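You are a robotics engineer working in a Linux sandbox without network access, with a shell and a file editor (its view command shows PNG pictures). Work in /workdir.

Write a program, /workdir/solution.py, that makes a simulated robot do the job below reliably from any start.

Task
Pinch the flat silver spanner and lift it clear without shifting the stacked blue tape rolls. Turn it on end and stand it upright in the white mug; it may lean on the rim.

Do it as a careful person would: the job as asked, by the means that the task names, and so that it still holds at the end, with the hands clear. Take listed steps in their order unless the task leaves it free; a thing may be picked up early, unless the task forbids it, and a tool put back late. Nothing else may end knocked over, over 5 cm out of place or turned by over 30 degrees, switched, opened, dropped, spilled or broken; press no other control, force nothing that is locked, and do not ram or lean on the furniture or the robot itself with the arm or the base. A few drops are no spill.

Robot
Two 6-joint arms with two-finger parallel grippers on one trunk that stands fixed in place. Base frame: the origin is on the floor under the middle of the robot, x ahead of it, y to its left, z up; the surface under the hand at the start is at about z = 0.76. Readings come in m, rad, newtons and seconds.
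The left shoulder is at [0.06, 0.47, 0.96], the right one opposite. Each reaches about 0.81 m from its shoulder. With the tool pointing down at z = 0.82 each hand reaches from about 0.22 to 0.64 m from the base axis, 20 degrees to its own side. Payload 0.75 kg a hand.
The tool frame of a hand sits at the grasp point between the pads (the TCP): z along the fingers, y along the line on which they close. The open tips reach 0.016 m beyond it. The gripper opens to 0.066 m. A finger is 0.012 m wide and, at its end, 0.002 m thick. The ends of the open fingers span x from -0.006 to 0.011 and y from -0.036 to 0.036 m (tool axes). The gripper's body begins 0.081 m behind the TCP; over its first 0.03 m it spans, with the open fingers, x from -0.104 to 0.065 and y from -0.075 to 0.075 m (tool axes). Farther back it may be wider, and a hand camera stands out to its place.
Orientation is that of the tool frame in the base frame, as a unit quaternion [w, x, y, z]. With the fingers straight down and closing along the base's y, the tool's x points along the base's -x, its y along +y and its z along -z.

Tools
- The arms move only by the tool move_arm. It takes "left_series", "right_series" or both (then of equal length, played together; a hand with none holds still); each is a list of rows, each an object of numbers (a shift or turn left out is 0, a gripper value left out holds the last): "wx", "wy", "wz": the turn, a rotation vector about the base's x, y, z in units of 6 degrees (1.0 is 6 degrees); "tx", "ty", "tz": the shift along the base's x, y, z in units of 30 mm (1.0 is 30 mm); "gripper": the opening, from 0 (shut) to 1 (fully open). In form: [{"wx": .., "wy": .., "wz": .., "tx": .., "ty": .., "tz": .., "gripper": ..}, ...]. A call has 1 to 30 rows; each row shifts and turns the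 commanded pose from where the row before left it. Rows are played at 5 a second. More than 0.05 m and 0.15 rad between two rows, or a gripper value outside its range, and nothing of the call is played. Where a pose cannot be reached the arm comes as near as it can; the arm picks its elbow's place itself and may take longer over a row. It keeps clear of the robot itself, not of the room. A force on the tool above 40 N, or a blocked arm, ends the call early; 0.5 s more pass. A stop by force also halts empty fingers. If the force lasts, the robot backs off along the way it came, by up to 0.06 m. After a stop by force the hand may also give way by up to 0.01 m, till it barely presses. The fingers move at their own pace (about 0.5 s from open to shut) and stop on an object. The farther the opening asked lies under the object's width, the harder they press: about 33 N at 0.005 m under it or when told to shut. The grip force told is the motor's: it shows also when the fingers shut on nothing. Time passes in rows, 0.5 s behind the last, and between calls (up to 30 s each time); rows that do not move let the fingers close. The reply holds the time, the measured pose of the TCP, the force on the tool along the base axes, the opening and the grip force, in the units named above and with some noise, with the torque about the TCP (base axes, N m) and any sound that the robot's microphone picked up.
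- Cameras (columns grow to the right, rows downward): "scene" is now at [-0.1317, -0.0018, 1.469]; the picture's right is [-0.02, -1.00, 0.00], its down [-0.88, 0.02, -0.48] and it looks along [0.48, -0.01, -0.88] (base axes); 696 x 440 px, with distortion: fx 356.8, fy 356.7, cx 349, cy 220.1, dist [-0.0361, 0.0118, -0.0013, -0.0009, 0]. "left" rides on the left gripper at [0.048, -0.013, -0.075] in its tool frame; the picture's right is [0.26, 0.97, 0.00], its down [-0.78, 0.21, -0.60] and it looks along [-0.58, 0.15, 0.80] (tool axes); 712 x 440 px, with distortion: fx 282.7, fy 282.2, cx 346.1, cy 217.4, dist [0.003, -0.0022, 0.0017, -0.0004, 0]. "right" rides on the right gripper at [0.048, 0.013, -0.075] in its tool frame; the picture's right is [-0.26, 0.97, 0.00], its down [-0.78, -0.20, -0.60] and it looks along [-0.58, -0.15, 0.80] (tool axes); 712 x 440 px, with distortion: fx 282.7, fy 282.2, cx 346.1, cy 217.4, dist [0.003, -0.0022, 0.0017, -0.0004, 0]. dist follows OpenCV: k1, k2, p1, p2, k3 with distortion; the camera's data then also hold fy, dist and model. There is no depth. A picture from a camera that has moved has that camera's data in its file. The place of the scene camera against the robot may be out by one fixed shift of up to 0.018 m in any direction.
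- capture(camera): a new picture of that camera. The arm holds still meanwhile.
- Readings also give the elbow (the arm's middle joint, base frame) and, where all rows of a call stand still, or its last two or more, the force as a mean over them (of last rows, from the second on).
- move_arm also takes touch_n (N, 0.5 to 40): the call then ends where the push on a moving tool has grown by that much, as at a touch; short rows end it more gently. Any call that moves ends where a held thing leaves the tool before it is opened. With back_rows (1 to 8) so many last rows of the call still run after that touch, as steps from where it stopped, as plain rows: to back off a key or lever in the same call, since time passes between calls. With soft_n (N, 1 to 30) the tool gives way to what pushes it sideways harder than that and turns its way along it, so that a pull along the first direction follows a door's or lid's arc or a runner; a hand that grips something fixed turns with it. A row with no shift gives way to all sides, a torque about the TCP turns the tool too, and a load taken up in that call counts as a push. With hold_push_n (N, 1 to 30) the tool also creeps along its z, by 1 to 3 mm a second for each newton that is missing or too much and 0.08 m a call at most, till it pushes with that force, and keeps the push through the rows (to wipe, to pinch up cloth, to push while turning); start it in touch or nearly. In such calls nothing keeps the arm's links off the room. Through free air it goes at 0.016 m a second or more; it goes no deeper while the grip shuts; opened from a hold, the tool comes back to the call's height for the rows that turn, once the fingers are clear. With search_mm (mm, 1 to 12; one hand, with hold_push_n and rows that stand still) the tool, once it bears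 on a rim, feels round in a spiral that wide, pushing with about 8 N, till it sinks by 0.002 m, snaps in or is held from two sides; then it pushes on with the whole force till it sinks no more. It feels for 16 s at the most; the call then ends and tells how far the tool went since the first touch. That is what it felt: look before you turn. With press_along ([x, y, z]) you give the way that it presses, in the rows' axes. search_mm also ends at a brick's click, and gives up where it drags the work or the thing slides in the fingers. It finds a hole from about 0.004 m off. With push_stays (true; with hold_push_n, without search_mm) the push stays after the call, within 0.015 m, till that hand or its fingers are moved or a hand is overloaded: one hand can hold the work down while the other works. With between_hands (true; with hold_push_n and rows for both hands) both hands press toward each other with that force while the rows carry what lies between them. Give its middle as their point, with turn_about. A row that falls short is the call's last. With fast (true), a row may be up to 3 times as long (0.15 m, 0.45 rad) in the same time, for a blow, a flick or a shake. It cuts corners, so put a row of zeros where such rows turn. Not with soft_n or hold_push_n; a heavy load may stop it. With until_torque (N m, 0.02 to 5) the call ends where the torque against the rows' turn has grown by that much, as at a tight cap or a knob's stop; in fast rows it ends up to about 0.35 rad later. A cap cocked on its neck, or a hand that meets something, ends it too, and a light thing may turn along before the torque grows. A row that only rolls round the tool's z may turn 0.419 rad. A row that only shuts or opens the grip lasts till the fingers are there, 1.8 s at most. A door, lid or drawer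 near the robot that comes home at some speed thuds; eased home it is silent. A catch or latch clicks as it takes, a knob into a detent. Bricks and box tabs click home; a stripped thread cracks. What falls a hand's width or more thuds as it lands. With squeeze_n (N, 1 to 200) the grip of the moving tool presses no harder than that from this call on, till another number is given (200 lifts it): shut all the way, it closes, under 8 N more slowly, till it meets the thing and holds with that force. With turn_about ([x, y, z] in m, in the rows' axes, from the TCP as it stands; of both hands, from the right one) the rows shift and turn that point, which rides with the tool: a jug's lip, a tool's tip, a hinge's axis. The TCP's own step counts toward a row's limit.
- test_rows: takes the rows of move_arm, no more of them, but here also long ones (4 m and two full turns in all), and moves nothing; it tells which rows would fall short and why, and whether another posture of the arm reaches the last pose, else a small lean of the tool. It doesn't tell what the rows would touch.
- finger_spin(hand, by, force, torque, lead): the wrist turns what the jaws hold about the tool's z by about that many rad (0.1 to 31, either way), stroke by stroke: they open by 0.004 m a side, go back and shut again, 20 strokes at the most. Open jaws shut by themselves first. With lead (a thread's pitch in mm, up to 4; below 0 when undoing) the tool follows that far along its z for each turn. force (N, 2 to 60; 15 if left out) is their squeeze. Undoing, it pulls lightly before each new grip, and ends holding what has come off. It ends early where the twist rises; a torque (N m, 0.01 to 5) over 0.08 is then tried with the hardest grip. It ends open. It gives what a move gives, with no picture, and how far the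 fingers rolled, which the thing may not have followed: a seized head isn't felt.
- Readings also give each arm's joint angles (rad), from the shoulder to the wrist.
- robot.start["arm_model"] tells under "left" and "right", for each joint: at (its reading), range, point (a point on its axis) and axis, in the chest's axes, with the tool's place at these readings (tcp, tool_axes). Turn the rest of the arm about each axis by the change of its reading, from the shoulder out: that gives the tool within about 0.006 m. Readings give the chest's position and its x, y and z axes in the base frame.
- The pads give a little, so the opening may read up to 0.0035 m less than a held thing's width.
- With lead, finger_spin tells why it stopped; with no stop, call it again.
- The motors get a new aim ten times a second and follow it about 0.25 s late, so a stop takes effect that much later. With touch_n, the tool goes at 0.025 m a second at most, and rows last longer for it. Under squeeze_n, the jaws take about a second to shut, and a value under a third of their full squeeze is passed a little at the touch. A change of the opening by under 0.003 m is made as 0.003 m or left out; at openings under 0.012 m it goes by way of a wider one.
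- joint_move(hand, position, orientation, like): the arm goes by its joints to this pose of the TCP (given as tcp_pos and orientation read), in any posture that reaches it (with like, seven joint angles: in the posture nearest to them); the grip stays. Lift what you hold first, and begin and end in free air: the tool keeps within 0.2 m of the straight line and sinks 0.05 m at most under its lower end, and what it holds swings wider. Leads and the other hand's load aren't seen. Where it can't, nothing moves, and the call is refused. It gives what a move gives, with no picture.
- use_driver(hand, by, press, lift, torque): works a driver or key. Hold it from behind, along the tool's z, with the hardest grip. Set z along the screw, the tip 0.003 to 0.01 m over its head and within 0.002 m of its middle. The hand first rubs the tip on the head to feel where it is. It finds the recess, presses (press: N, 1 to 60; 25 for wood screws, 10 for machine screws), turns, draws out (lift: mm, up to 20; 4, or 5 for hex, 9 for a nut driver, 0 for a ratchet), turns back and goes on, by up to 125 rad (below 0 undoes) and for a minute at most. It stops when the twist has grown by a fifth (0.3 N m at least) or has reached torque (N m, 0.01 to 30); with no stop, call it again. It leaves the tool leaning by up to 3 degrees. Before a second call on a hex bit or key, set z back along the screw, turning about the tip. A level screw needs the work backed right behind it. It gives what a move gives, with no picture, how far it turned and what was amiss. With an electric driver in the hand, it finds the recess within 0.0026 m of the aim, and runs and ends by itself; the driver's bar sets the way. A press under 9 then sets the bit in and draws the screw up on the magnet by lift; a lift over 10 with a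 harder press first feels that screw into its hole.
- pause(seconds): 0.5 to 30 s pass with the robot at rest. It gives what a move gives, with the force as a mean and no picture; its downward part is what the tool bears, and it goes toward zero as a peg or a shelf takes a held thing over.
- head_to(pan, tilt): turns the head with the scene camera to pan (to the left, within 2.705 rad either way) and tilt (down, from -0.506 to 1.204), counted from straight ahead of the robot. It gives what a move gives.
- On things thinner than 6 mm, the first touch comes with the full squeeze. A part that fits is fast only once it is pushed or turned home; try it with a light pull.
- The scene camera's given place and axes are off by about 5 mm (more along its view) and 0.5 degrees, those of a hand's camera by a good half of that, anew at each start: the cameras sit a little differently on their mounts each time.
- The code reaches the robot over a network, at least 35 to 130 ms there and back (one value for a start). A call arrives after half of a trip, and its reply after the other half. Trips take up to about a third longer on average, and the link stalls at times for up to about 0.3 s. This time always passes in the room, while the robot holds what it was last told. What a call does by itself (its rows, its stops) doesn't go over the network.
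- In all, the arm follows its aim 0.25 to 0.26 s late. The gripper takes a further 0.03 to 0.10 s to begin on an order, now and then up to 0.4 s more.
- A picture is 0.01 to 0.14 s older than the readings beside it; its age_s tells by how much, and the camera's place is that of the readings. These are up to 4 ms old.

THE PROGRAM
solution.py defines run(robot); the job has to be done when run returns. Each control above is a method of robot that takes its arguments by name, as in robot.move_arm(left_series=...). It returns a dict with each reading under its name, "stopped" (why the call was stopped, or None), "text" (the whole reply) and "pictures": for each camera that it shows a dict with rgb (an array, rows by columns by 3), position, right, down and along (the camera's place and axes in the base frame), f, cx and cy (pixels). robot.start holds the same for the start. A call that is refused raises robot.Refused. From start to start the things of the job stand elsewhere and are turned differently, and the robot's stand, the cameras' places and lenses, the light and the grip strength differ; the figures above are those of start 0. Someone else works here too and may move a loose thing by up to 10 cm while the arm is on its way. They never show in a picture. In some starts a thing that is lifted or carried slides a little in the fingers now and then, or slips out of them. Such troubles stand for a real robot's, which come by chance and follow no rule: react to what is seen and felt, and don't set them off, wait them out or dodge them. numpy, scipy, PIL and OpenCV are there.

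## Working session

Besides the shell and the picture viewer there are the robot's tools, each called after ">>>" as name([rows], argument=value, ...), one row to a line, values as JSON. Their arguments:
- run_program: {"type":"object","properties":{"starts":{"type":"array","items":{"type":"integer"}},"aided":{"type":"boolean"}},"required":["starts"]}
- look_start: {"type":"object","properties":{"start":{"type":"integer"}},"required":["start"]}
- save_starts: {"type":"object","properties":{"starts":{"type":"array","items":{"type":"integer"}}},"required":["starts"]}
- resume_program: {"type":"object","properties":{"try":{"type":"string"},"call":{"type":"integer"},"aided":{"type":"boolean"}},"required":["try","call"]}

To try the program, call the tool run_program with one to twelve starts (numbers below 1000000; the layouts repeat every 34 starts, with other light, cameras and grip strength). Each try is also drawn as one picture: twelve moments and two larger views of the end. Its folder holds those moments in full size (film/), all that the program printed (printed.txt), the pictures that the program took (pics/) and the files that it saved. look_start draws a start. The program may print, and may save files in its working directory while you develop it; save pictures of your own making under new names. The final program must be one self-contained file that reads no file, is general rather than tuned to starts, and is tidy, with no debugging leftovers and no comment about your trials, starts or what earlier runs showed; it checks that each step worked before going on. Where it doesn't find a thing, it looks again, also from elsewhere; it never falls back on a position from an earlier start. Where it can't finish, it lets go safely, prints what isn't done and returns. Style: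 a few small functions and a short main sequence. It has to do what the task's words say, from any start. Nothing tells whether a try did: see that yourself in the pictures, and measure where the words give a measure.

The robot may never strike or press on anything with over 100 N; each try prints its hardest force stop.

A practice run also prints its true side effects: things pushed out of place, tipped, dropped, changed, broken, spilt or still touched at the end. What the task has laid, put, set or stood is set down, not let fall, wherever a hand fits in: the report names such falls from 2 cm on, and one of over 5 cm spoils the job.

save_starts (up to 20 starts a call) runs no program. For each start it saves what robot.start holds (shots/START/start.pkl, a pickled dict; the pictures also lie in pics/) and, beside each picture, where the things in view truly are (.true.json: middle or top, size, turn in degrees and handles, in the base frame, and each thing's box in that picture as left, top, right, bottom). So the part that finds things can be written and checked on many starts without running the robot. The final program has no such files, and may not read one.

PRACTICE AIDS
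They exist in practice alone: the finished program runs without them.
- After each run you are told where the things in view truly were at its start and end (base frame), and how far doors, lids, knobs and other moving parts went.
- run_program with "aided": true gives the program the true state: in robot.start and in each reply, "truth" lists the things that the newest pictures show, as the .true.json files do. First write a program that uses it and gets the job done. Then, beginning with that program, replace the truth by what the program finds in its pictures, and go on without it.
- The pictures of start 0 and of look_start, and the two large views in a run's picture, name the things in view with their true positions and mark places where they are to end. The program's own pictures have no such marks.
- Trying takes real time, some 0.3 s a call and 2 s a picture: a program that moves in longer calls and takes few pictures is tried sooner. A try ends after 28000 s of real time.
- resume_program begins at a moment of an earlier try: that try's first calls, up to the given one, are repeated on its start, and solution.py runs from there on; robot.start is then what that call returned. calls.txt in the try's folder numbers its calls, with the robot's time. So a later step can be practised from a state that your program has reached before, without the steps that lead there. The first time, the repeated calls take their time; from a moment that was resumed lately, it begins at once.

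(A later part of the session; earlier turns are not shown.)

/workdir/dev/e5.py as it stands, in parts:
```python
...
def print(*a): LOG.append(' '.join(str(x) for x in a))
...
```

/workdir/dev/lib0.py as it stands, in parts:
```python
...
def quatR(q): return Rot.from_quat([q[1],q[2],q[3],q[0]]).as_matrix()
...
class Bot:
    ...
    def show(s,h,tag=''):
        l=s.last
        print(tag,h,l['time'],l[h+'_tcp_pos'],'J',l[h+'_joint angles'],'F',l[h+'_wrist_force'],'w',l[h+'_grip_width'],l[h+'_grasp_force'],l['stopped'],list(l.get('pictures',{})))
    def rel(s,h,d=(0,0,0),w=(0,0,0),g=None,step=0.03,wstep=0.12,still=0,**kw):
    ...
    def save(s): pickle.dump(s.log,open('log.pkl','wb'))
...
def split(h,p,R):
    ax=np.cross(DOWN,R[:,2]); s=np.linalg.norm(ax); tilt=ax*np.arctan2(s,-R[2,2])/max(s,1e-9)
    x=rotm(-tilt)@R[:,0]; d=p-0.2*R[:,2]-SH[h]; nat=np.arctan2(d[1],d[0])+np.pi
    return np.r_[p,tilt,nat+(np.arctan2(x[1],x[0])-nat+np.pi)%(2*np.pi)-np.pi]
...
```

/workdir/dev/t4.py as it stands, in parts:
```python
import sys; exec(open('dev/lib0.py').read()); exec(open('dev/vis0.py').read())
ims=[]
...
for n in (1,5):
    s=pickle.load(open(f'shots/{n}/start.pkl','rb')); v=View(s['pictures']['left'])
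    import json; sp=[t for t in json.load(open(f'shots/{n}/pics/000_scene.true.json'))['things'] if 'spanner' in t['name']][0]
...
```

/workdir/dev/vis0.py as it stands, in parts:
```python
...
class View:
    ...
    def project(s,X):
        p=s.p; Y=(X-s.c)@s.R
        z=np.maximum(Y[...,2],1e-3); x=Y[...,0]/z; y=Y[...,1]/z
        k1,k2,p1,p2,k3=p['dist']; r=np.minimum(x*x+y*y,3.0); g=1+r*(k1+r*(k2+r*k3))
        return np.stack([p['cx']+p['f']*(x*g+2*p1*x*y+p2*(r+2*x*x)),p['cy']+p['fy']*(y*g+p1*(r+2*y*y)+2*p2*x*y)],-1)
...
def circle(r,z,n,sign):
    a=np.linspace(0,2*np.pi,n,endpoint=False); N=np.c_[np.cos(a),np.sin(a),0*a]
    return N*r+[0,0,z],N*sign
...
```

View /workdir/m0.png

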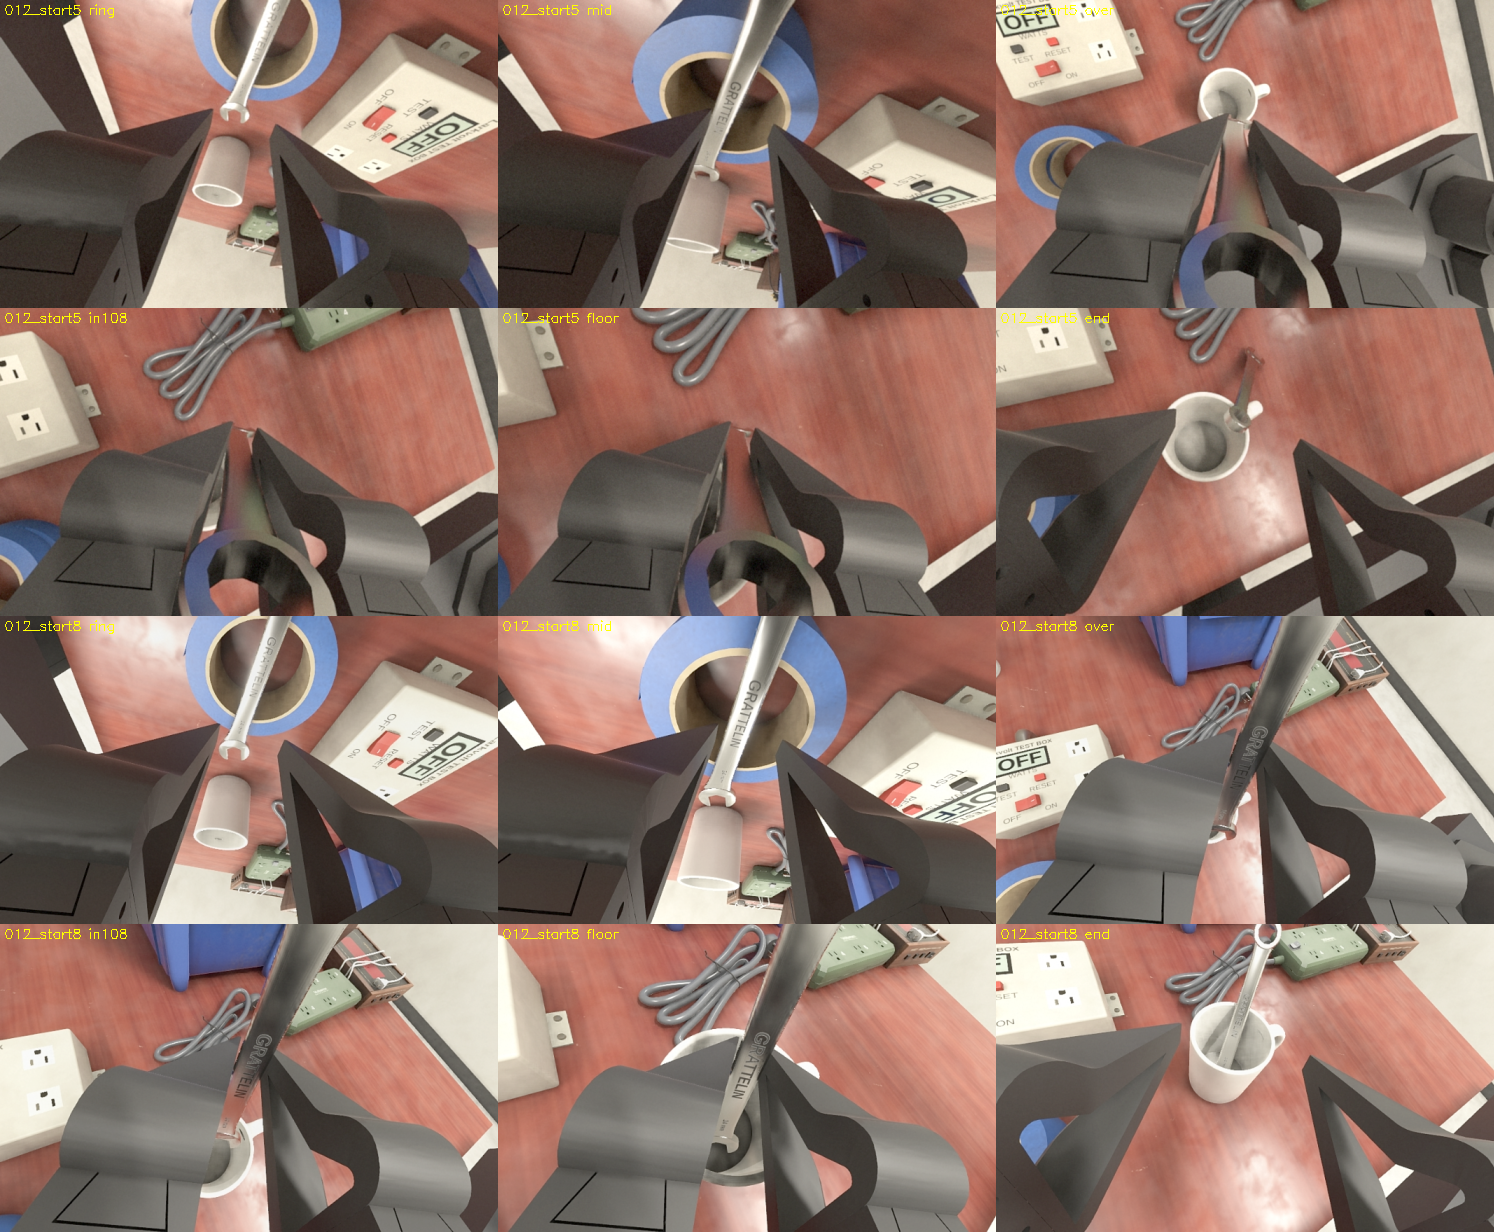

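```bash
cd /workdir; sed -n 1,22p runs/012_start5/calls.txt | cut -c1-170; python3 - <<'E'
exec(open('dev/lib0.py').read())
L=pickle.load(open('runs/012_start5/log.pkl','rb'))
for t,r in L[:26]:
    if 'left_tcp_pos' in r: print(r['time'],r['left_tcp_pos'],np.degrees(np.array(r['left_joint angles'])[[0,1,3,4,5,6]]).round(1),r['left_wrist_force'])
print(L[4][1]['text'][:1200])
E
```

```text
1 1.3 s head_to
2 1.4 s capture
3 1.5 s capture
4 4.1 s move_arm
5 8.0 s move_arm
6 8.1 s capture
7 8.2 s capture
8 8.3 s capture
9 9.6 s move_arm
10 9.7 s capture
11 9.9 s capture
12 10.0 s capture
13 11.4 s move_arm
14 12.3 s move_arm
15 13.1 s move_arm
16 13.9 s move_arm
17 14.8 s move_arm
18 14.9 s capture
19 15.0 s capture
20 16.6 s move_arm
21 16.7 s capture
22 16.8 s capture
1.3 [0.3142, 0.163, 1.0445] [50.3  8.1 82.7  0.1 89.9 50.3] [1.0, -0.8, 1.9]
4.1 [0.3142, 0.163, 1.0444] [50.3  8.1 82.8  0.1 89.9 50.3] [-0.2, -0.8, 0.1]
8.0 [0.3789, 0.12, 0.9073] [ 42.7  21.1  92.2  14.   57.8 -54.2] [3.3, -3.1, 6.3]
9.6 [0.3839, 0.1342, 0.8386] [ 41.3  26.1  98.7  15.5  46.4 -59. ] [3.2, -2.7, 5.7]
11.4 [0.3823, 0.1271, 0.8123] [ 42.1  29.  100.   17.   41.  -59.6] [3.1, -1.5, 13.1]
12.3 [0.3777, 0.1255, 0.8072] [ 42.6  29.5 100.3  17.1  40.6 -59.5] [3.9, -3.4, 11.8]
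13.1 [0.3764, 0.1258, 0.8061] [ 42.8  29.6 100.3  16.6  40.7 -59.4] [3.0, -4.0, 10.2]
13.9 [0.3728, 0.1289, 0.7998] [ 42.8  30.2 100.6  16.6  41.1 -58.9] [1.0, -4.2, 6.6]
14.8 [0.3727, 0.1315, 0.7995] [ 42.5  30.2 100.7  16.9  41.6 -59. ] [-6.7, 3.5, 2.7]
16.6 [0.3734, 0.1328, 0.7996] [ 42.3  30.2 100.6  16.9  41.8 -59.2] [-5.6, 4.2, 1.4]
18.2 [0.371, 0.137, 0.8613] [ 42.2  22.9  98.9  14.1  51.1 -55.9] [-2.5, 0.8, -9.7]
21.1 [0.3716, 0.1366, 0.8629] [ 42.2  22.8  98.7  14.   51.2 -55.9] [-0.2, 0.3, -9.0]
time: 8.0
left_tcp_pos: [0.3789, 0.12, 0.9073]
left_orientation: [0.087, 0.702, 0.7, -0.1]
left_wrist_force: [3.3, -3.1, 6.3]
left_wrist_torque: [0.3, 0.22, -0.1]
left_grip_width: 0.033
left_grasp_force: 0.1
left_joint angles: [0.745, 0.368, 0.0, 1.609, 0.244, 1.009, -0.946]
left_elbow: [0.1801, 0.3592, 1.219]
right_tcp_pos: [0.2539, -0.3994, 1.0857]
right_orientation: [-0.004, 0.0, 1.0, -0.003]
right_wrist_force: [8.1, 4.4, 4.1]
right_wrist_torque: [0.03, -0.25, -0.03]
right_grip_width: 0.066
right_grasp_force: 0.0
right_joint angles: [0.351, -0.494, 0.0, 1.955, -0.002, 1.691, 0.351]
right_elbow: [-0.0241, -0.5012, 1.252]
left joints allow a turn about the tool's z of: [2.094, -4.014]
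chest position: [0.0001, 0.0001, 0.9601]
chest axes: [[1.0, 0.0, 0.0], [0.0, 1.0, 0.0], [0.0, 0.0, 1.0]]
head pan, tilt: [0.0, 0.852]
```

```bash
cd /workdir; cat > dev/t5.py <<'E'
import sys; exec(open('dev/lib0.py').read()); exec(open('dev/vis0.py').read())
out=[]
for h in ('left','right'):
    acc=[]
    for n in range(40):
        s=pickle.load(open(f'shots/{n}/start.pkl','rb')); v=View(s['pictures'][h]); p=np.array(s[h+'_tcp_pos']); R=quatR(s[h+'_orientation'])
        xs=np.arange(-.04,.02,.0002); ys=np.arange(-.08,.08,.0002)
        X=p+xs[::-1][:,None,None]*R[:,0]+ys[None,:,None]*R[:,1]+.016*R[:,2]
        u=v.project(X).astype(np.float32); im=cv2.remap(v.rgb,u[...,0],u[...,1],cv2.INTER_LINEAR,borderValue=(128,128,128))
        acc.append(im)
    acc=np.array(acc); m=(acc.max(-1)<70).mean(0)
    a=np.repeat((255-255*m)[...,None],3,-1); b=255*(acc[1]/255)**.5
    for im in (a,b):
        im[::50,::3]=(0,255,0); im[::3,::50]=(0,255,0); im[100,:]=(255,0,0); im[:,400]=(255,0,0)
    out.append(np.hstack([a,b]))
    np.save(f'/tmp/acc_{h}.npy',acc.astype(np.uint8))
cv2.imwrite('m0.png',np.vstack(out)[...,::-1].astype(np.uint8))
E
python3 dev/t5.py
```

```text
(no output)
```

View /workdir/m0.png

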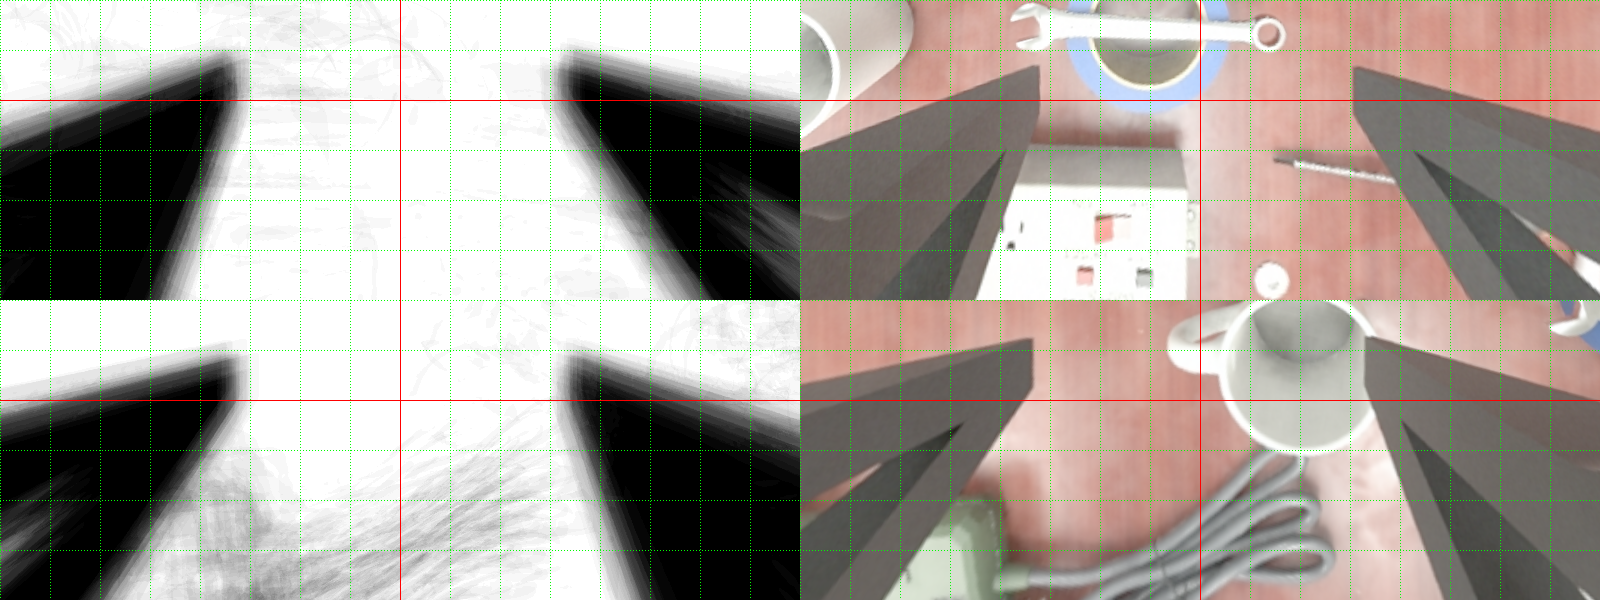

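```bash
mkdir -p /workdir/src; cd /workdir; cat > src/a_vision.py <<'E'
"""Pinch the spanner off the tape rolls, turn it on end and stand it in the mug."""
from collections import namedtuple

import cv2
import numpy as np
from scipy.optimize import least_squares
from scipy.spatial.transform import Rotation

# Sizes in metres.
TABLE = 0.76
TAPE_TOP, TAPE_RADIUS = TABLE + 0.05, 0.056
MUG_RIM, MUG_DEPTH, MUG_RADIUS = TABLE + 0.095, 0.088, 0.039
HALF_LENGTH = 0.092
BENCH = np.array([[0.20, -0.50], [0.72, 0.50]])

X, Y, UP = np.eye(3)
DEG = np.pi / 180
Pose = namedtuple("Pose", "p R")


class Setback(Exception):
    """A step did not work."""


def unit(v):
    return v / np.linalg.norm(v, axis=-1, keepdims=True)


def turn(rotvec):
    return Rotation.from_rotvec(rotvec).as_matrix()


def turn_between(a, b):
    return Rotation.from_matrix(b @ a.T).as_rotvec()


def frame(z, x):
    """Axes with the given z, and x as near to the given x as it can be."""
    z = unit(z)
    x = unit(x - z * (x @ z))
    return np.column_stack([x, np.cross(z, x), z])


# ---------------------------------------------------------------- shapes

# edges: rows of (point, tangent, half thickness); spots: rows of (point, colour weight).
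Shape = namedtuple("Shape", "edges spots")


def stroke(corners, half=0.0, spacing=0.003):
    """Edge points along a line that runs anticlockwise round the material."""
    corners = np.array(corners, float)
    run = np.r_[0, np.cumsum(np.linalg.norm(np.diff(corners, axis=0), axis=1))]
    at = np.linspace(0, run[-1], max(3, round(run[-1] / spacing)) + 1)
    line = np.column_stack([np.interp(at, run, c) for c in corners.T])
    return np.c_[(line[1:] + line[:-1]) / 2, unit(np.diff(line, axis=0)), np.full(len(at) - 1, half)]


def arc(radius, x=0.0, z=0.0, start=0, end=360, count=60):
    a = np.linspace(start, end, count) * DEG
    return np.c_[x + radius * np.cos(a), radius * np.sin(a), np.full(count, z)]


def spots(inside, outside=()):
    return np.array([[*p, 1 / len(inside)] for p in inside] + [[*p, -1 / len(outside)] for p in outside])


def spanner_shape():
    """Flat in the xy plane, with the open jaw toward +x and the ring toward -x."""
    side = np.array([[-69, 7.4, 0], [-60, 6.6, 0], [-40, 6.3, 0], [0, 6.5, 0], [25, 6.8, 0],
                     [42, 7.3, 0], [53, 8.2, 0], [63, 9.8, 0]]) / 1000
    edges = [stroke(side * [1, -1, 1], 0.001), stroke(side[::-1], 0.001),
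             stroke(arc(0.0158, 0.0775, 0, 42, 142), 0.003, 0.002), stroke(arc(0.0158, 0.0775, 0, 218, 318), 0.003, 0.002),
             stroke([[0.072, -0.004, 0], [0.072, 0.004, 0]][::-1], 0.003, 0.002),
             stroke(arc(0.0112, -0.0805, 0, 40, 320), 0.004, 0.002), stroke(arc(0.0075, -0.0805)[::-1], 0.004, 0.003)]
    xs = np.linspace(-0.068, 0.068, 18)
    inside = [(x, 0, 0) for x in xs] + [(0.08, 0.012, 0), (0.08, -0.012, 0)]
    outside = [(x, y, 0) for x in xs[:-2] for y in (-0.014, 0.014)] + [(0.085, 0, 0), (-0.0805, 0, 0), (0.1, 0, 0), (-0.1, 0, 0)]
    return Shape(np.vstack(edges), spots(inside, outside))


def finger_shape():
    """The ends of the open fingers in the tool frame."""
    edges, inside = [], []
    for s in (-1, 1):
        top, low = np.array([0.0085, s * 0.033, 0.0165]), np.array([-0.0015, s * 0.033, 0.0165])
        outer, inner = 0.02 * np.array([0.17, s * 0.495, -1]), 0.02 * np.array([-0.3, s * 0.11, -1])
        edges += [stroke(line, 0, 0.001) for line in ([top, low], [top, top + outer], [low, low + inner])]
        inside += [(top + low + k * (outer + inner)) / 2 for k in (0.15, 0.3, 0.5, 0.8)]
    return Shape(np.vstack(edges), spots(inside))


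SPANNER = spanner_shape()
FINGERS = finger_shape()
TAPE = Shape(np.vstack([stroke(arc(r), 0, 0.006) for r in (TAPE_RADIUS, 0.041, 0.038)]),
             spots(arc(0.0485, count=30), np.r_[arc(0.028, count=12), arc(0.08, count=12)]))
MUG = Shape(np.vstack([stroke(arc(r), 0, 0.005) for r in (MUG_RADIUS, 0.035)]),
            spots(np.r_[arc(0.037, count=20), arc(0.02, count=8), arc(0.028, z=-0.06, count=12)], arc(0.055, count=24)))


# ---------------------------------------------------------------- vision

class View:
    """One picture with its camera; scores how well a shape at some pose explains it."""

    def __init__(self, picture, shift=0.0):
        self.lens = picture
        self.centre = np.array(picture["position"]) + shift
        self.axes = frame(np.array(picture["along"]), np.array(picture["right"]))
        self.rgb = cv2.GaussianBlur(picture["rgb"].astype(np.float32), (0, 0), 0.7)
        self.edges, self.blurred = self.thin_edges(), {}
        high, low = self.rgb.max(-1), self.rgb.min(-1)
        level = np.median(high)
        grey = np.clip(1.5 - 4 * (high - low) / (high + 15), 0, 1)
        self.tints = {"grey": grey * np.clip(high / level * 5 - 1, 0, 1),
                      "white": grey * np.clip(low / level * 2 - 0.7, 0, 1),
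                      "blue": np.clip(4 * (self.rgb[..., 2] - self.rgb[..., 0]) / (high + 15), 0, 1),
                      "dark": np.clip(2 - 2 * high / level, 0, 1)}

    def thin_edges(self):
        """Edge ridges, each pixel holding its strength times (cos, sin) of twice its direction."""
        root = np.sqrt(self.rgb + 8)
        gx, gy = cv2.Sobel(root, -1, 1, 0), cv2.Sobel(root, -1, 0, 1)
        a, b = (gx * gx - gy * gy).sum(-1), (2 * gx * gy).sum(-1)
        strength, angle = (a * a + b * b) ** 0.25, np.arctan2(b, a)
        rows, cols = np.indices(a.shape, np.float32)
        dx, dy = np.cos(angle / 2), np.sin(angle / 2)
        beside = [cv2.remap(strength, cols + s * dx, rows + s * dy, cv2.INTER_LINEAR) for s in (-1, 1)]
        noise = np.median(strength)
        weight = np.clip((strength - 1.5 * noise) / (strength + 3 * noise), 0, 1) * (strength >= np.maximum(*beside))
        weight[:2], weight[-2:], weight[:, :2], weight[:, -2:] = 0, 0, 0, 0
        return np.dstack([weight * np.cos(angle), weight * np.sin(angle)])

    def pixels(self, points):
        """Pixel coordinates of points given in the camera's own axes."""
        c = self.lens
        depth = np.maximum(points[..., 2], 1e-3)
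        x, y = points[..., 0] / depth, points[..., 1] / depth
        k1, k2, p1, p2, k3 = c["dist"]
        r = np.minimum(x * x + y * y, 3)
        gain = 1 + r * (k1 + r * (k2 + r * k3))
        return (c["cx"] + c["f"] * (x * gain + 2 * p1 * x * y + p2 * (r + 2 * x * x)),
                c["cy"] + c["fy"] * (y * gain + p1 * (r + 2 * y * y) + 2 * p2 * x * y))

    def score(self, shape, tint, p, R, blur):
        """Edge match plus colour match for a batch of poses."""
        if blur not in self.blurred:
            self.blurred[blur] = cv2.GaussianBlur(self.edges, (0, 0), blur) * blur * 2.5
        origin = ((p - self.centre) @ self.axes)[:, None].astype(np.float32)
        basis = (R.transpose(0, 2, 1) @ self.axes).astype(np.float32)
        point, tangent, half = np.split(shape.edges.astype(np.float32), [3, 6], axis=1)
        point, tangent, normal = origin + point @ basis, tangent @ basis, basis[:, 2:]
        if half.any():
            hidden_wall = np.sign((np.cross(tangent, normal) * point).sum(-1, keepdims=True))
            point = point - hidden_wall * np.sign((normal * origin).sum(-1, keepdims=True)) * half * normal
        dx, dy = (tangent[..., i] * point[..., 2] - point[..., i] * tangent[..., 2] for i in (0, 1))
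        seen = cv2.remap(self.blurred[blur], *self.pixels(point), cv2.INTER_LINEAR)
        match = (seen[..., 0] * (dy * dy - dx * dx) - seen[..., 1] * 2 * dx * dy) / (dx * dx + dy * dy + 1e-12)
        total = np.clip(match, -0.3, 0.9).mean(1)
        if tint:
            where = self.pixels(origin + shape.spots[:, :3].astype(np.float32) @ basis)
            total += 0.5 * cv2.remap(self.tints[tint], *where, cv2.INTER_LINEAR) @ shape.spots[:, 3]
        return total


def fit(view, shape, tint, guess, spread, samples=3000, blurs=(5, 2.5, 1.2), pull=0.02):
    """The best pose near a guess, and its score.

    spread bounds the shift (m) and turn (rad) along the guess's own axes. The search is a
    random sampling, refined by differential evolution on ever sharper edges.
    """
    rng, spread = np.random.default_rng(0), np.array(spread, float)

    def poses(x):
        x = x * spread
        return guess.p + x[:, :3] @ guess.R.T, guess.R @ Rotation.from_euler("xyz", x[:, 3:]).as_matrix()

    def rate(x, blur):
        fits = [view.score(shape, tint, *poses(x[i:i + 2000]), blur) for i in range(0, len(x), 2000)]
        return np.concatenate(fits) - pull * (x * x).sum(1) - (abs(x).max(1) > 1)

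    crowd = rng.uniform(-1, 1, (samples, 6)) * (spread > 0)
    for blur in blurs:
        rates = rate(crowd, blur)
        keep = np.argsort(-rates)[:80]
        crowd, rates = crowd[keep], rates[keep]
        for _ in range(24):
            a, b = rng.integers(80, size=(2, 80))
            stride = 10 ** rng.uniform(-1.7, 0, (80, 1))
            trial = crowd + stride * (crowd[a] - crowd[b] + 0.02 * rng.normal(size=(80, 6)) * (spread > 0))
            trial[::3] += (crowd[rates.argmax()] - crowd[::3])
            trial_rates = rate(trial, blur)
            better = trial_rates > rates
            crowd[better], rates[better] = trial[better], trial_rates[better]
    p, R = poses(crowd[[rates.argmax()]])
    return Pose(p[0], R[0]), view.score(shape, tint, p, R, blurs[-1])[0]
E
cat > dev/u.py <<'E'
import sys,pickle,json,time,glob
sys.path.insert(0,'/workdir/src')
from a_vision import *
np.set_printoptions(precision=1,suppress=True,linewidth=200)
def quatR(q): return Rotation.from_quat([q[1],q[2],q[3],q[0]]).as_matrix()
def draw(v,items,sc=1,gam=.7):
    im=cv2.resize((255*(v.lens['rgb']/255)**gam).astype(np.uint8)[...,::-1],None,fx=sc,fy=sc,interpolation=cv2.INTER_CUBIC).copy()
    for sh,po in items:
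        u,w=v.pixels((sh.edges[:,:3]@po.R.T+po.p-v.centre)@v.axes)
        for a,b in zip(u,w):
            if abs(a)<5000 and abs(b)<5000: cv2.circle(im,(int(round((a+.5)*sc-.5)),int(round((b+.5)*sc-.5))),1 if sc>=1.5 else 0,(0,255,0),-1)
    return im
def mont(ims,cols,out='m0.png'):
    ims=list(ims)
    while len(ims)%cols: ims.append(np.zeros_like(ims[0]))
    cv2.imwrite(out,np.vstack([np.hstack(ims[i:i+cols]) for i in range(0,len(ims),cols)]))
def logs(d):
    last={}
    for tag,r in pickle.load(open(d+'/log.pkl','rb')):
        last={**last,**r}; yield tag,r,last
def tool(last,h): return Pose(np.array(last[h+'_tcp_pos']),quatR(last[h+'_orientation']))
E
cat > dev/t6.py <<'E'
from u import *
from multiprocessing import Pool
def one(a):
    n,h=a; s=pickle.load(open(f'shots/{n}/start.pkl','rb')); v=View(s['pictures'][h]); T=tool(s,h); t=time.time()
    po,q=fit(v,FINGERS,'dark',T,[.01,.01,.01,0,0,0]); return np.r_[(po.p-T.p)@T.R*1000,q*100,(time.time()-t)*10]
cv2.setNumThreads(1)
with Pool(4) as P:
    for h in ('left','right'):
        A=np.array(P.map(one,[(n,h) for n in range(40)])); print(h,A.mean(0),A.std(0),A.min(0),A.max(0)); print(np.sort(A[:,3]))
E
nproc; OMP_NUM_THREADS=1 PYTHONPATH=dev python3 dev/t6.py
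```

```text
2Traceback (most recent call last):
  File "/workdir/dev/t6.py", line 1, in <module>
    from u import *
  File "/workdir/dev/u.py", line 3, in <module>
    from a_vision import *
  File "/workdir/src/a_vision.py", line 4, in <module>
    import cv2
ModuleNotFoundError: No module named 'cv2'
```

```bash
cd /workdir; echo $PYTHONPATH; sed -i 's/Pool(4)/Pool(2)/' dev/t6.py; OMP_NUM_THREADS=1 python3 dev/t6.py
```

```text
"""
Traceback (most recent call last):
  File "/workdir/dev/t6.py", line 5, in one
    po,q=fit(v,FINGERS,'dark',T,[.01,.01,.01,0,0,0]); return np.r_[(po.p-T.p)@T.R*1000,q*100,(time.time()-t)*10]
         ~~~^^^^^^^^^^^^^^^^^^^^^^^^^^^^^^^^^^^^^^^^
  File "/workdir/src/a_vision.py", line 184, in fit
    rates = rate(crowd, blur)
  File "/workdir/src/a_vision.py", line 179, in rate
    fits = [view.score(shape, tint, *poses(x[i:i + 2000]), blur) for i in range(0, len(x), 2000)]
            ~~~~~~~~~~^^^^^^^^^^^^^^^^^^^^^^^^^^^^^^^^^^^^^^^^^^
  File "/workdir/src/a_vision.py", line 157, in score
    seen = cv2.remap(self.blurred[blur], *self.pixels(point), cv2.INTER_LINEAR)
cv2.error: OpenCV(4.12.0) /io/opencv/modules/imgproc/src/imgwarp.cpp:1821: error: (-215:Assertion failed) ((map1.type() == CV_32FC2 || map1.type() == CV_16SC2) && map2.empty()) || (map1.type() == CV_32FC1 && map2.type() == CV_32FC1) in function 'remap'

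"""

The above exception was the direct cause of the following exception:

Traceback (most recent call last):
  File "/workdir/dev/t6.py", line 9, in <module>
    A=np.array(P.map(one,[(n,h) for n in range(40)])); print(h,A.mean(0),A.std(0),A.min(0),A.max(0)); print(np.sort(A[:,3]))
               ~~~~~^^^^^^^^^^^^^^^^^^^^^^^^^^^^^^^^
cv2.error: OpenCV(4.12.0) /io/opencv/modules/imgproc/src/imgwarp.cpp:1821: error: (-215:Assertion failed) ((map1.type() == CV_32FC2 || map1.type() == CV_16SC2) && map2.empty()) || (map1.type() == CV_32FC1 && map2.type() == CV_32FC1) in function 'remap'
```

```bash
cd /workdir; python3 - <<'E'
s=open('src/a_vision.py').read()
s=s.replace('''        return (c["cx"] + c["f"] * (x * gain + 2 * p1 * x * y + p2 * (r + 2 * x * x)),
                c["cy"] + c["fy"] * (y * gain + p1 * (r + 2 * y * y) + 2 * p2 * x * y))''','''        return (np.float32(c["cx"] + c["f"] * (x * gain + 2 * p1 * x * y + p2 * (r + 2 * x * x))),
                np.float32(c["cy"] + c["fy"] * (y * gain + p1 * (r + 2 * y * y) + 2 * p2 * x * y)))''')
s=s.replace('k1, k2, p1, p2, k3 = c["dist"]','k1, k2, p1, p2, k3 = map(float, c["dist"])')
open('src/a_vision.py','w').write(s)
E
OMP_NUM_THREADS=1 python3 dev/t6.py 2>&1 | tail
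```

```text
left [ -0.4  -0.1   1.9 102.5   0.6] [2.6 1.7 2.9 3.8 0. ] [-5.9 -3.3 -3.3 94.1  0.5] [  5.4   3.1   9.6 109.2   0.6]
[ 94.1  96.4  97.2  97.2  97.8  98.   98.2  98.7  98.7  98.9 100.  100.3 100.4 100.6 100.9 101.  101.2 101.2 101.6 101.7 102.7 103.  103.3 103.4 103.9 103.9 104.3 105.5 105.5 106.1 106.2 106.3 106.9
 106.9 107.  107.3 107.7 107.8 109.  109.2]
right [  0.3   0.2   0.6 108.1   0.5] [2.5 1.7 2.6 4.1 0. ] [ -5.   -3.2  -6.2 100.2   0.5] [  4.2   4.1   4.1 117.8   0.6]
[100.2 101.7 102.1 102.8 102.9 102.9 103.1 103.2 103.2 104.  104.4 105.1 105.4 105.5 107.2 107.9 108.1 108.4 108.4 108.4 109.  109.2 109.3 109.5 109.6 109.9 109.9 109.9 110.2 110.3 110.4 112.1 112.1
 112.2 112.3 112.4 113.4 113.5 115.4 117.8]
```

```bash
cd /workdir; sed -i 's/s \* 0.033, 0.0165/s * 0.0327, 0.0165/g' src/a_vision.py; cat > dev/t7.py <<'E'
from u import *
def shift(d,h='left'):
    import re; n=int(d.split('start')[-1]); s=pickle.load(open(f'shots/{n}/start.pkl','rb')); T=tool(s,h)
    po,q=fit(View(s['pictures'][h]),FINGERS,'dark',T,[.012,.012,.012,0,0,0]); return -(po.p-T.p)@T.R
if __name__=='__main__':
  ims=[]
  for n in (5,6,7,8,9,10):
    d=f'runs/012_start{n}'; sh=shift(d); print(n,sh*1000)
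    for tag,r,last in logs(d):
        if tag in('above','mid','low') and 'left' in r['pictures']:
            T=tool(last,'left'); v=View(r['pictures']['left'],T.R@sh); sp=np.array([t for t in last['truth'] if 'spanner' in t['name']][0]['centre'])
            t=time.time(); tp,q=fit(v,TAPE,'blue',Pose(np.r_[sp[:2]+[.01,-.01],.81],np.eye(3)),[.04,.04,.025,.14,.14,0],blurs=(8,4,2,1.2))
            s,q2=fit(v,SPANNER,'grey',Pose(tp.p+tp.R[:,2]*.0022,frame(tp.R[:,2],-Y)),[.02,.02,.001,.01,.01,.2])
            s2,q3=fit(v,SPANNER,'grey',Pose(sp+[.01,-.01,.005],frame(UP,-Y)),[.04,.04,.025,.1,.14,.2],blurs=(8,4,2,1.2))
            print(' ',tag,(tp.p-sp)*1000,Rotation.from_matrix(tp.R).as_rotvec()/DEG,round(q,2),'| sp',(s.p-tp.p)*1000,round(np.arctan2(s.R[0,0],-s.R[1,0])/DEG,1),round(q2,2),'| free',(s2.p-s.p)*1000,turn_between(s.R,s2.R)/DEG,round(q3,2),'| in tool',(s.p-T.p)@T.R*1000)
            if n in(5,8,9): ims.append(draw(v,[(TAPE,tp),(SPANNER,s)],1.5)[:600,250:800])
  mont(ims,3)
E
OMP_NUM_THREADS=1 python3 dev/t7.py 2>&1 | tail -30
```

```text
5 [ 4.3 -1.  -1.9]
  above [ 4.9  6.5 -8.5] [ 4.7 -4.2  0.2] 0.79 | sp [-1.4 -5.1  1.4] -4.6 0.64 | free [0.  0.  0.1] [0.9 3.8 0.7] 0.65 | in tool [28.2  6.4 98.3]
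  mid [ -4.5   0.6 -10.3] [ 4.3 -3.6  0.1] 0.78 | sp [-1.1 -2.6  1.7] -5.7 0.68 | free [ 0.  -0.2  0. ] [-0.1  4.   0.2] 0.67 | in tool [-6.6 -9.4 38.1]
  low [-9.  -2.1 -8.6] [ 3.7 -3.3  0.1] 0.43 | sp [ 1.2 -1.4  1.8] -6.4 0.75 | free [ 0.  -4.  -1.4] [0.1 0.4 0.3] 0.76 | in tool [-11.1   4.3  -3.1]
6 [ 1.7  1.2 -0.7]
  above [ 1.5 -3.9 -1.2] [-1.1 -1.5 -0. ] 0.92 | sp [-0.7 -3.3  2.2] -2.2 0.71 | free [  0.2 -13.5  -2.8] [7.8 2.6 1.6] 0.75 | in tool [12.   8.8 88.5]
  mid [ 0.1 -1.6 -1.2] [-1.1 -1.6 -0. ] 0.76 | sp [-0.8 -3.5  2. ] -2.1 0.73 | free [  1.1 -17.5  -6.8] [2.  0.6 0.9] 0.79 | in tool [-2.2 -2.3 34.7]
  low [-0.7 -0.7 -1.3] [-1.  -1.6 -0. ] 0.56 | sp [-0.7 -2.6  2. ] -1.7 0.73 | free [ 0.2 -0.1 -0.4] [0.3 0.8 0.1] 0.74 | in tool [-10.8   0.1   7.3]
7 [ 1.7  2.7 -0.6]
  above [ 3.1  2.8 -5. ] [ 1.9 -1.5  0. ] 0.83 | sp [-0.9 -4.5  1.8] -3.4 0.71 | free [ 0.  -7.3 -2.2] [5.4 0.8 1.3] 0.74 | in tool [23.4  7.  95.5]
  mid [ 0.1  0.6 -5.4] [ 2.  -1.3  0. ] 0.81 | sp [-1.2 -1.1  2.1] -2.8 0.77 | free [ 1.4 -9.  -7. ] [-1.7 -0.9 -1. ] 0.8 | in tool [-3.6 -2.4 36.6]
  low [-1.1 -0.9 -5.3] [ 1.6 -1.3  0. ] 0.57 | sp [-0.6 -0.6  2.1] -3.8 0.81 | free [ 0.1 -0.  -0.2] [-0.7  0.9 -0.4] 0.82 | in tool [-13.7   4.2   1.9]
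8 [ 0.4 -2.9  1.9]
  above [ 1.9 -3.5 -0.6] [-1.3 -0.5 -0. ] 0.96 | sp [-0.7 -2.4  2.1] -1.6 0.73 | free [  0.2 -14.4  -1.8] [ 8.  -0.   1.4] 0.79 | in tool [13.4  5.  88.9]
  mid [ 2.3 -0.6 -0.8] [-1.6 -0.4 -0. ] 0.8 | sp [-0.8 -0.9  2.3] -1.5 0.76 | free [  0.  -13.7   0.1] [ 4.8 -0.8  1.7] 0.78 | in tool [-0.4 -3.6 33.4]
  low [ 2.4  0.5 -0.5] [-1.3 -0.5 -0. ] 0.61 | sp [-0.6 -1.6  2. ] -1.1 0.79 | free [ 0.6 -6.1 -2.6] [ 0.  -0.1  0.1] 0.82 | in tool [-11.   -4.    8.2]
9 [-4.1 -1.2  0.9]
  above [ 1.6 -1.  -1.3] [ 1.8  0.6 -0. ] 0.79 | sp [-1.7 -3.5  2.2] -4.1 0.65 | free [ -0.5 -10.3  -1.8] [6.2 1.2 1. ] 0.71 | in tool [20.8  0.4 95.1]
  mid [-0.9  0.5 -1.9] [-0.1 -0.9 -0. ] 0.72 | sp [-0.9 -2.3  1.9] -4.1 0.79 | free [ 1.2 -9.9 -7.3] [-1.2  0.5 -0.1] 0.83 | in tool [-10.1  -3.5  33.9]
  low [-1.5  0.6 -2. ] [-0.2 -0.9 -0. ] 0.53 | sp [-0.5 -0.9  1.9] -4.2 0.78 | free [ 0.6 -5.5 -3.2] [-0.8  0.2 -0.1] 0.79 | in tool [-16.2  -1.7   6.7]
10 [-0.8 -1.   3.7]
  above [-4.1  1.3 -0.3] [-0.6  2.6  0. ] 0.88 | sp [-0.4 -2.4  2.3] 1.8 0.71 | free [  0.8 -12.5   0.1] [ 8.3 -2.1  1.2] 0.77 | in tool [18.2  3.8 88.7]
  mid [-0.2  2.8 -0.6] [-1.3  2.6  0. ] 0.78 | sp [-0.4 -1.5  2. ] 2.3 0.8 | free [  2.6 -20.5  -7.5] [ 1.6 -1.2  0.9] 0.8 | in tool [-5.   0.4 38.5]
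  low [ 1.4  3.3 -0.8] [-1.4  2.6  0. ] 0.61 | sp [-0.2 -2.6  1.8] 2.7 0.77 | free [ 0.3 -1.3 -1.1] [-0.1 -1.6  0.1] 0.78 | in tool [-13.7   1.7  10.2]
```

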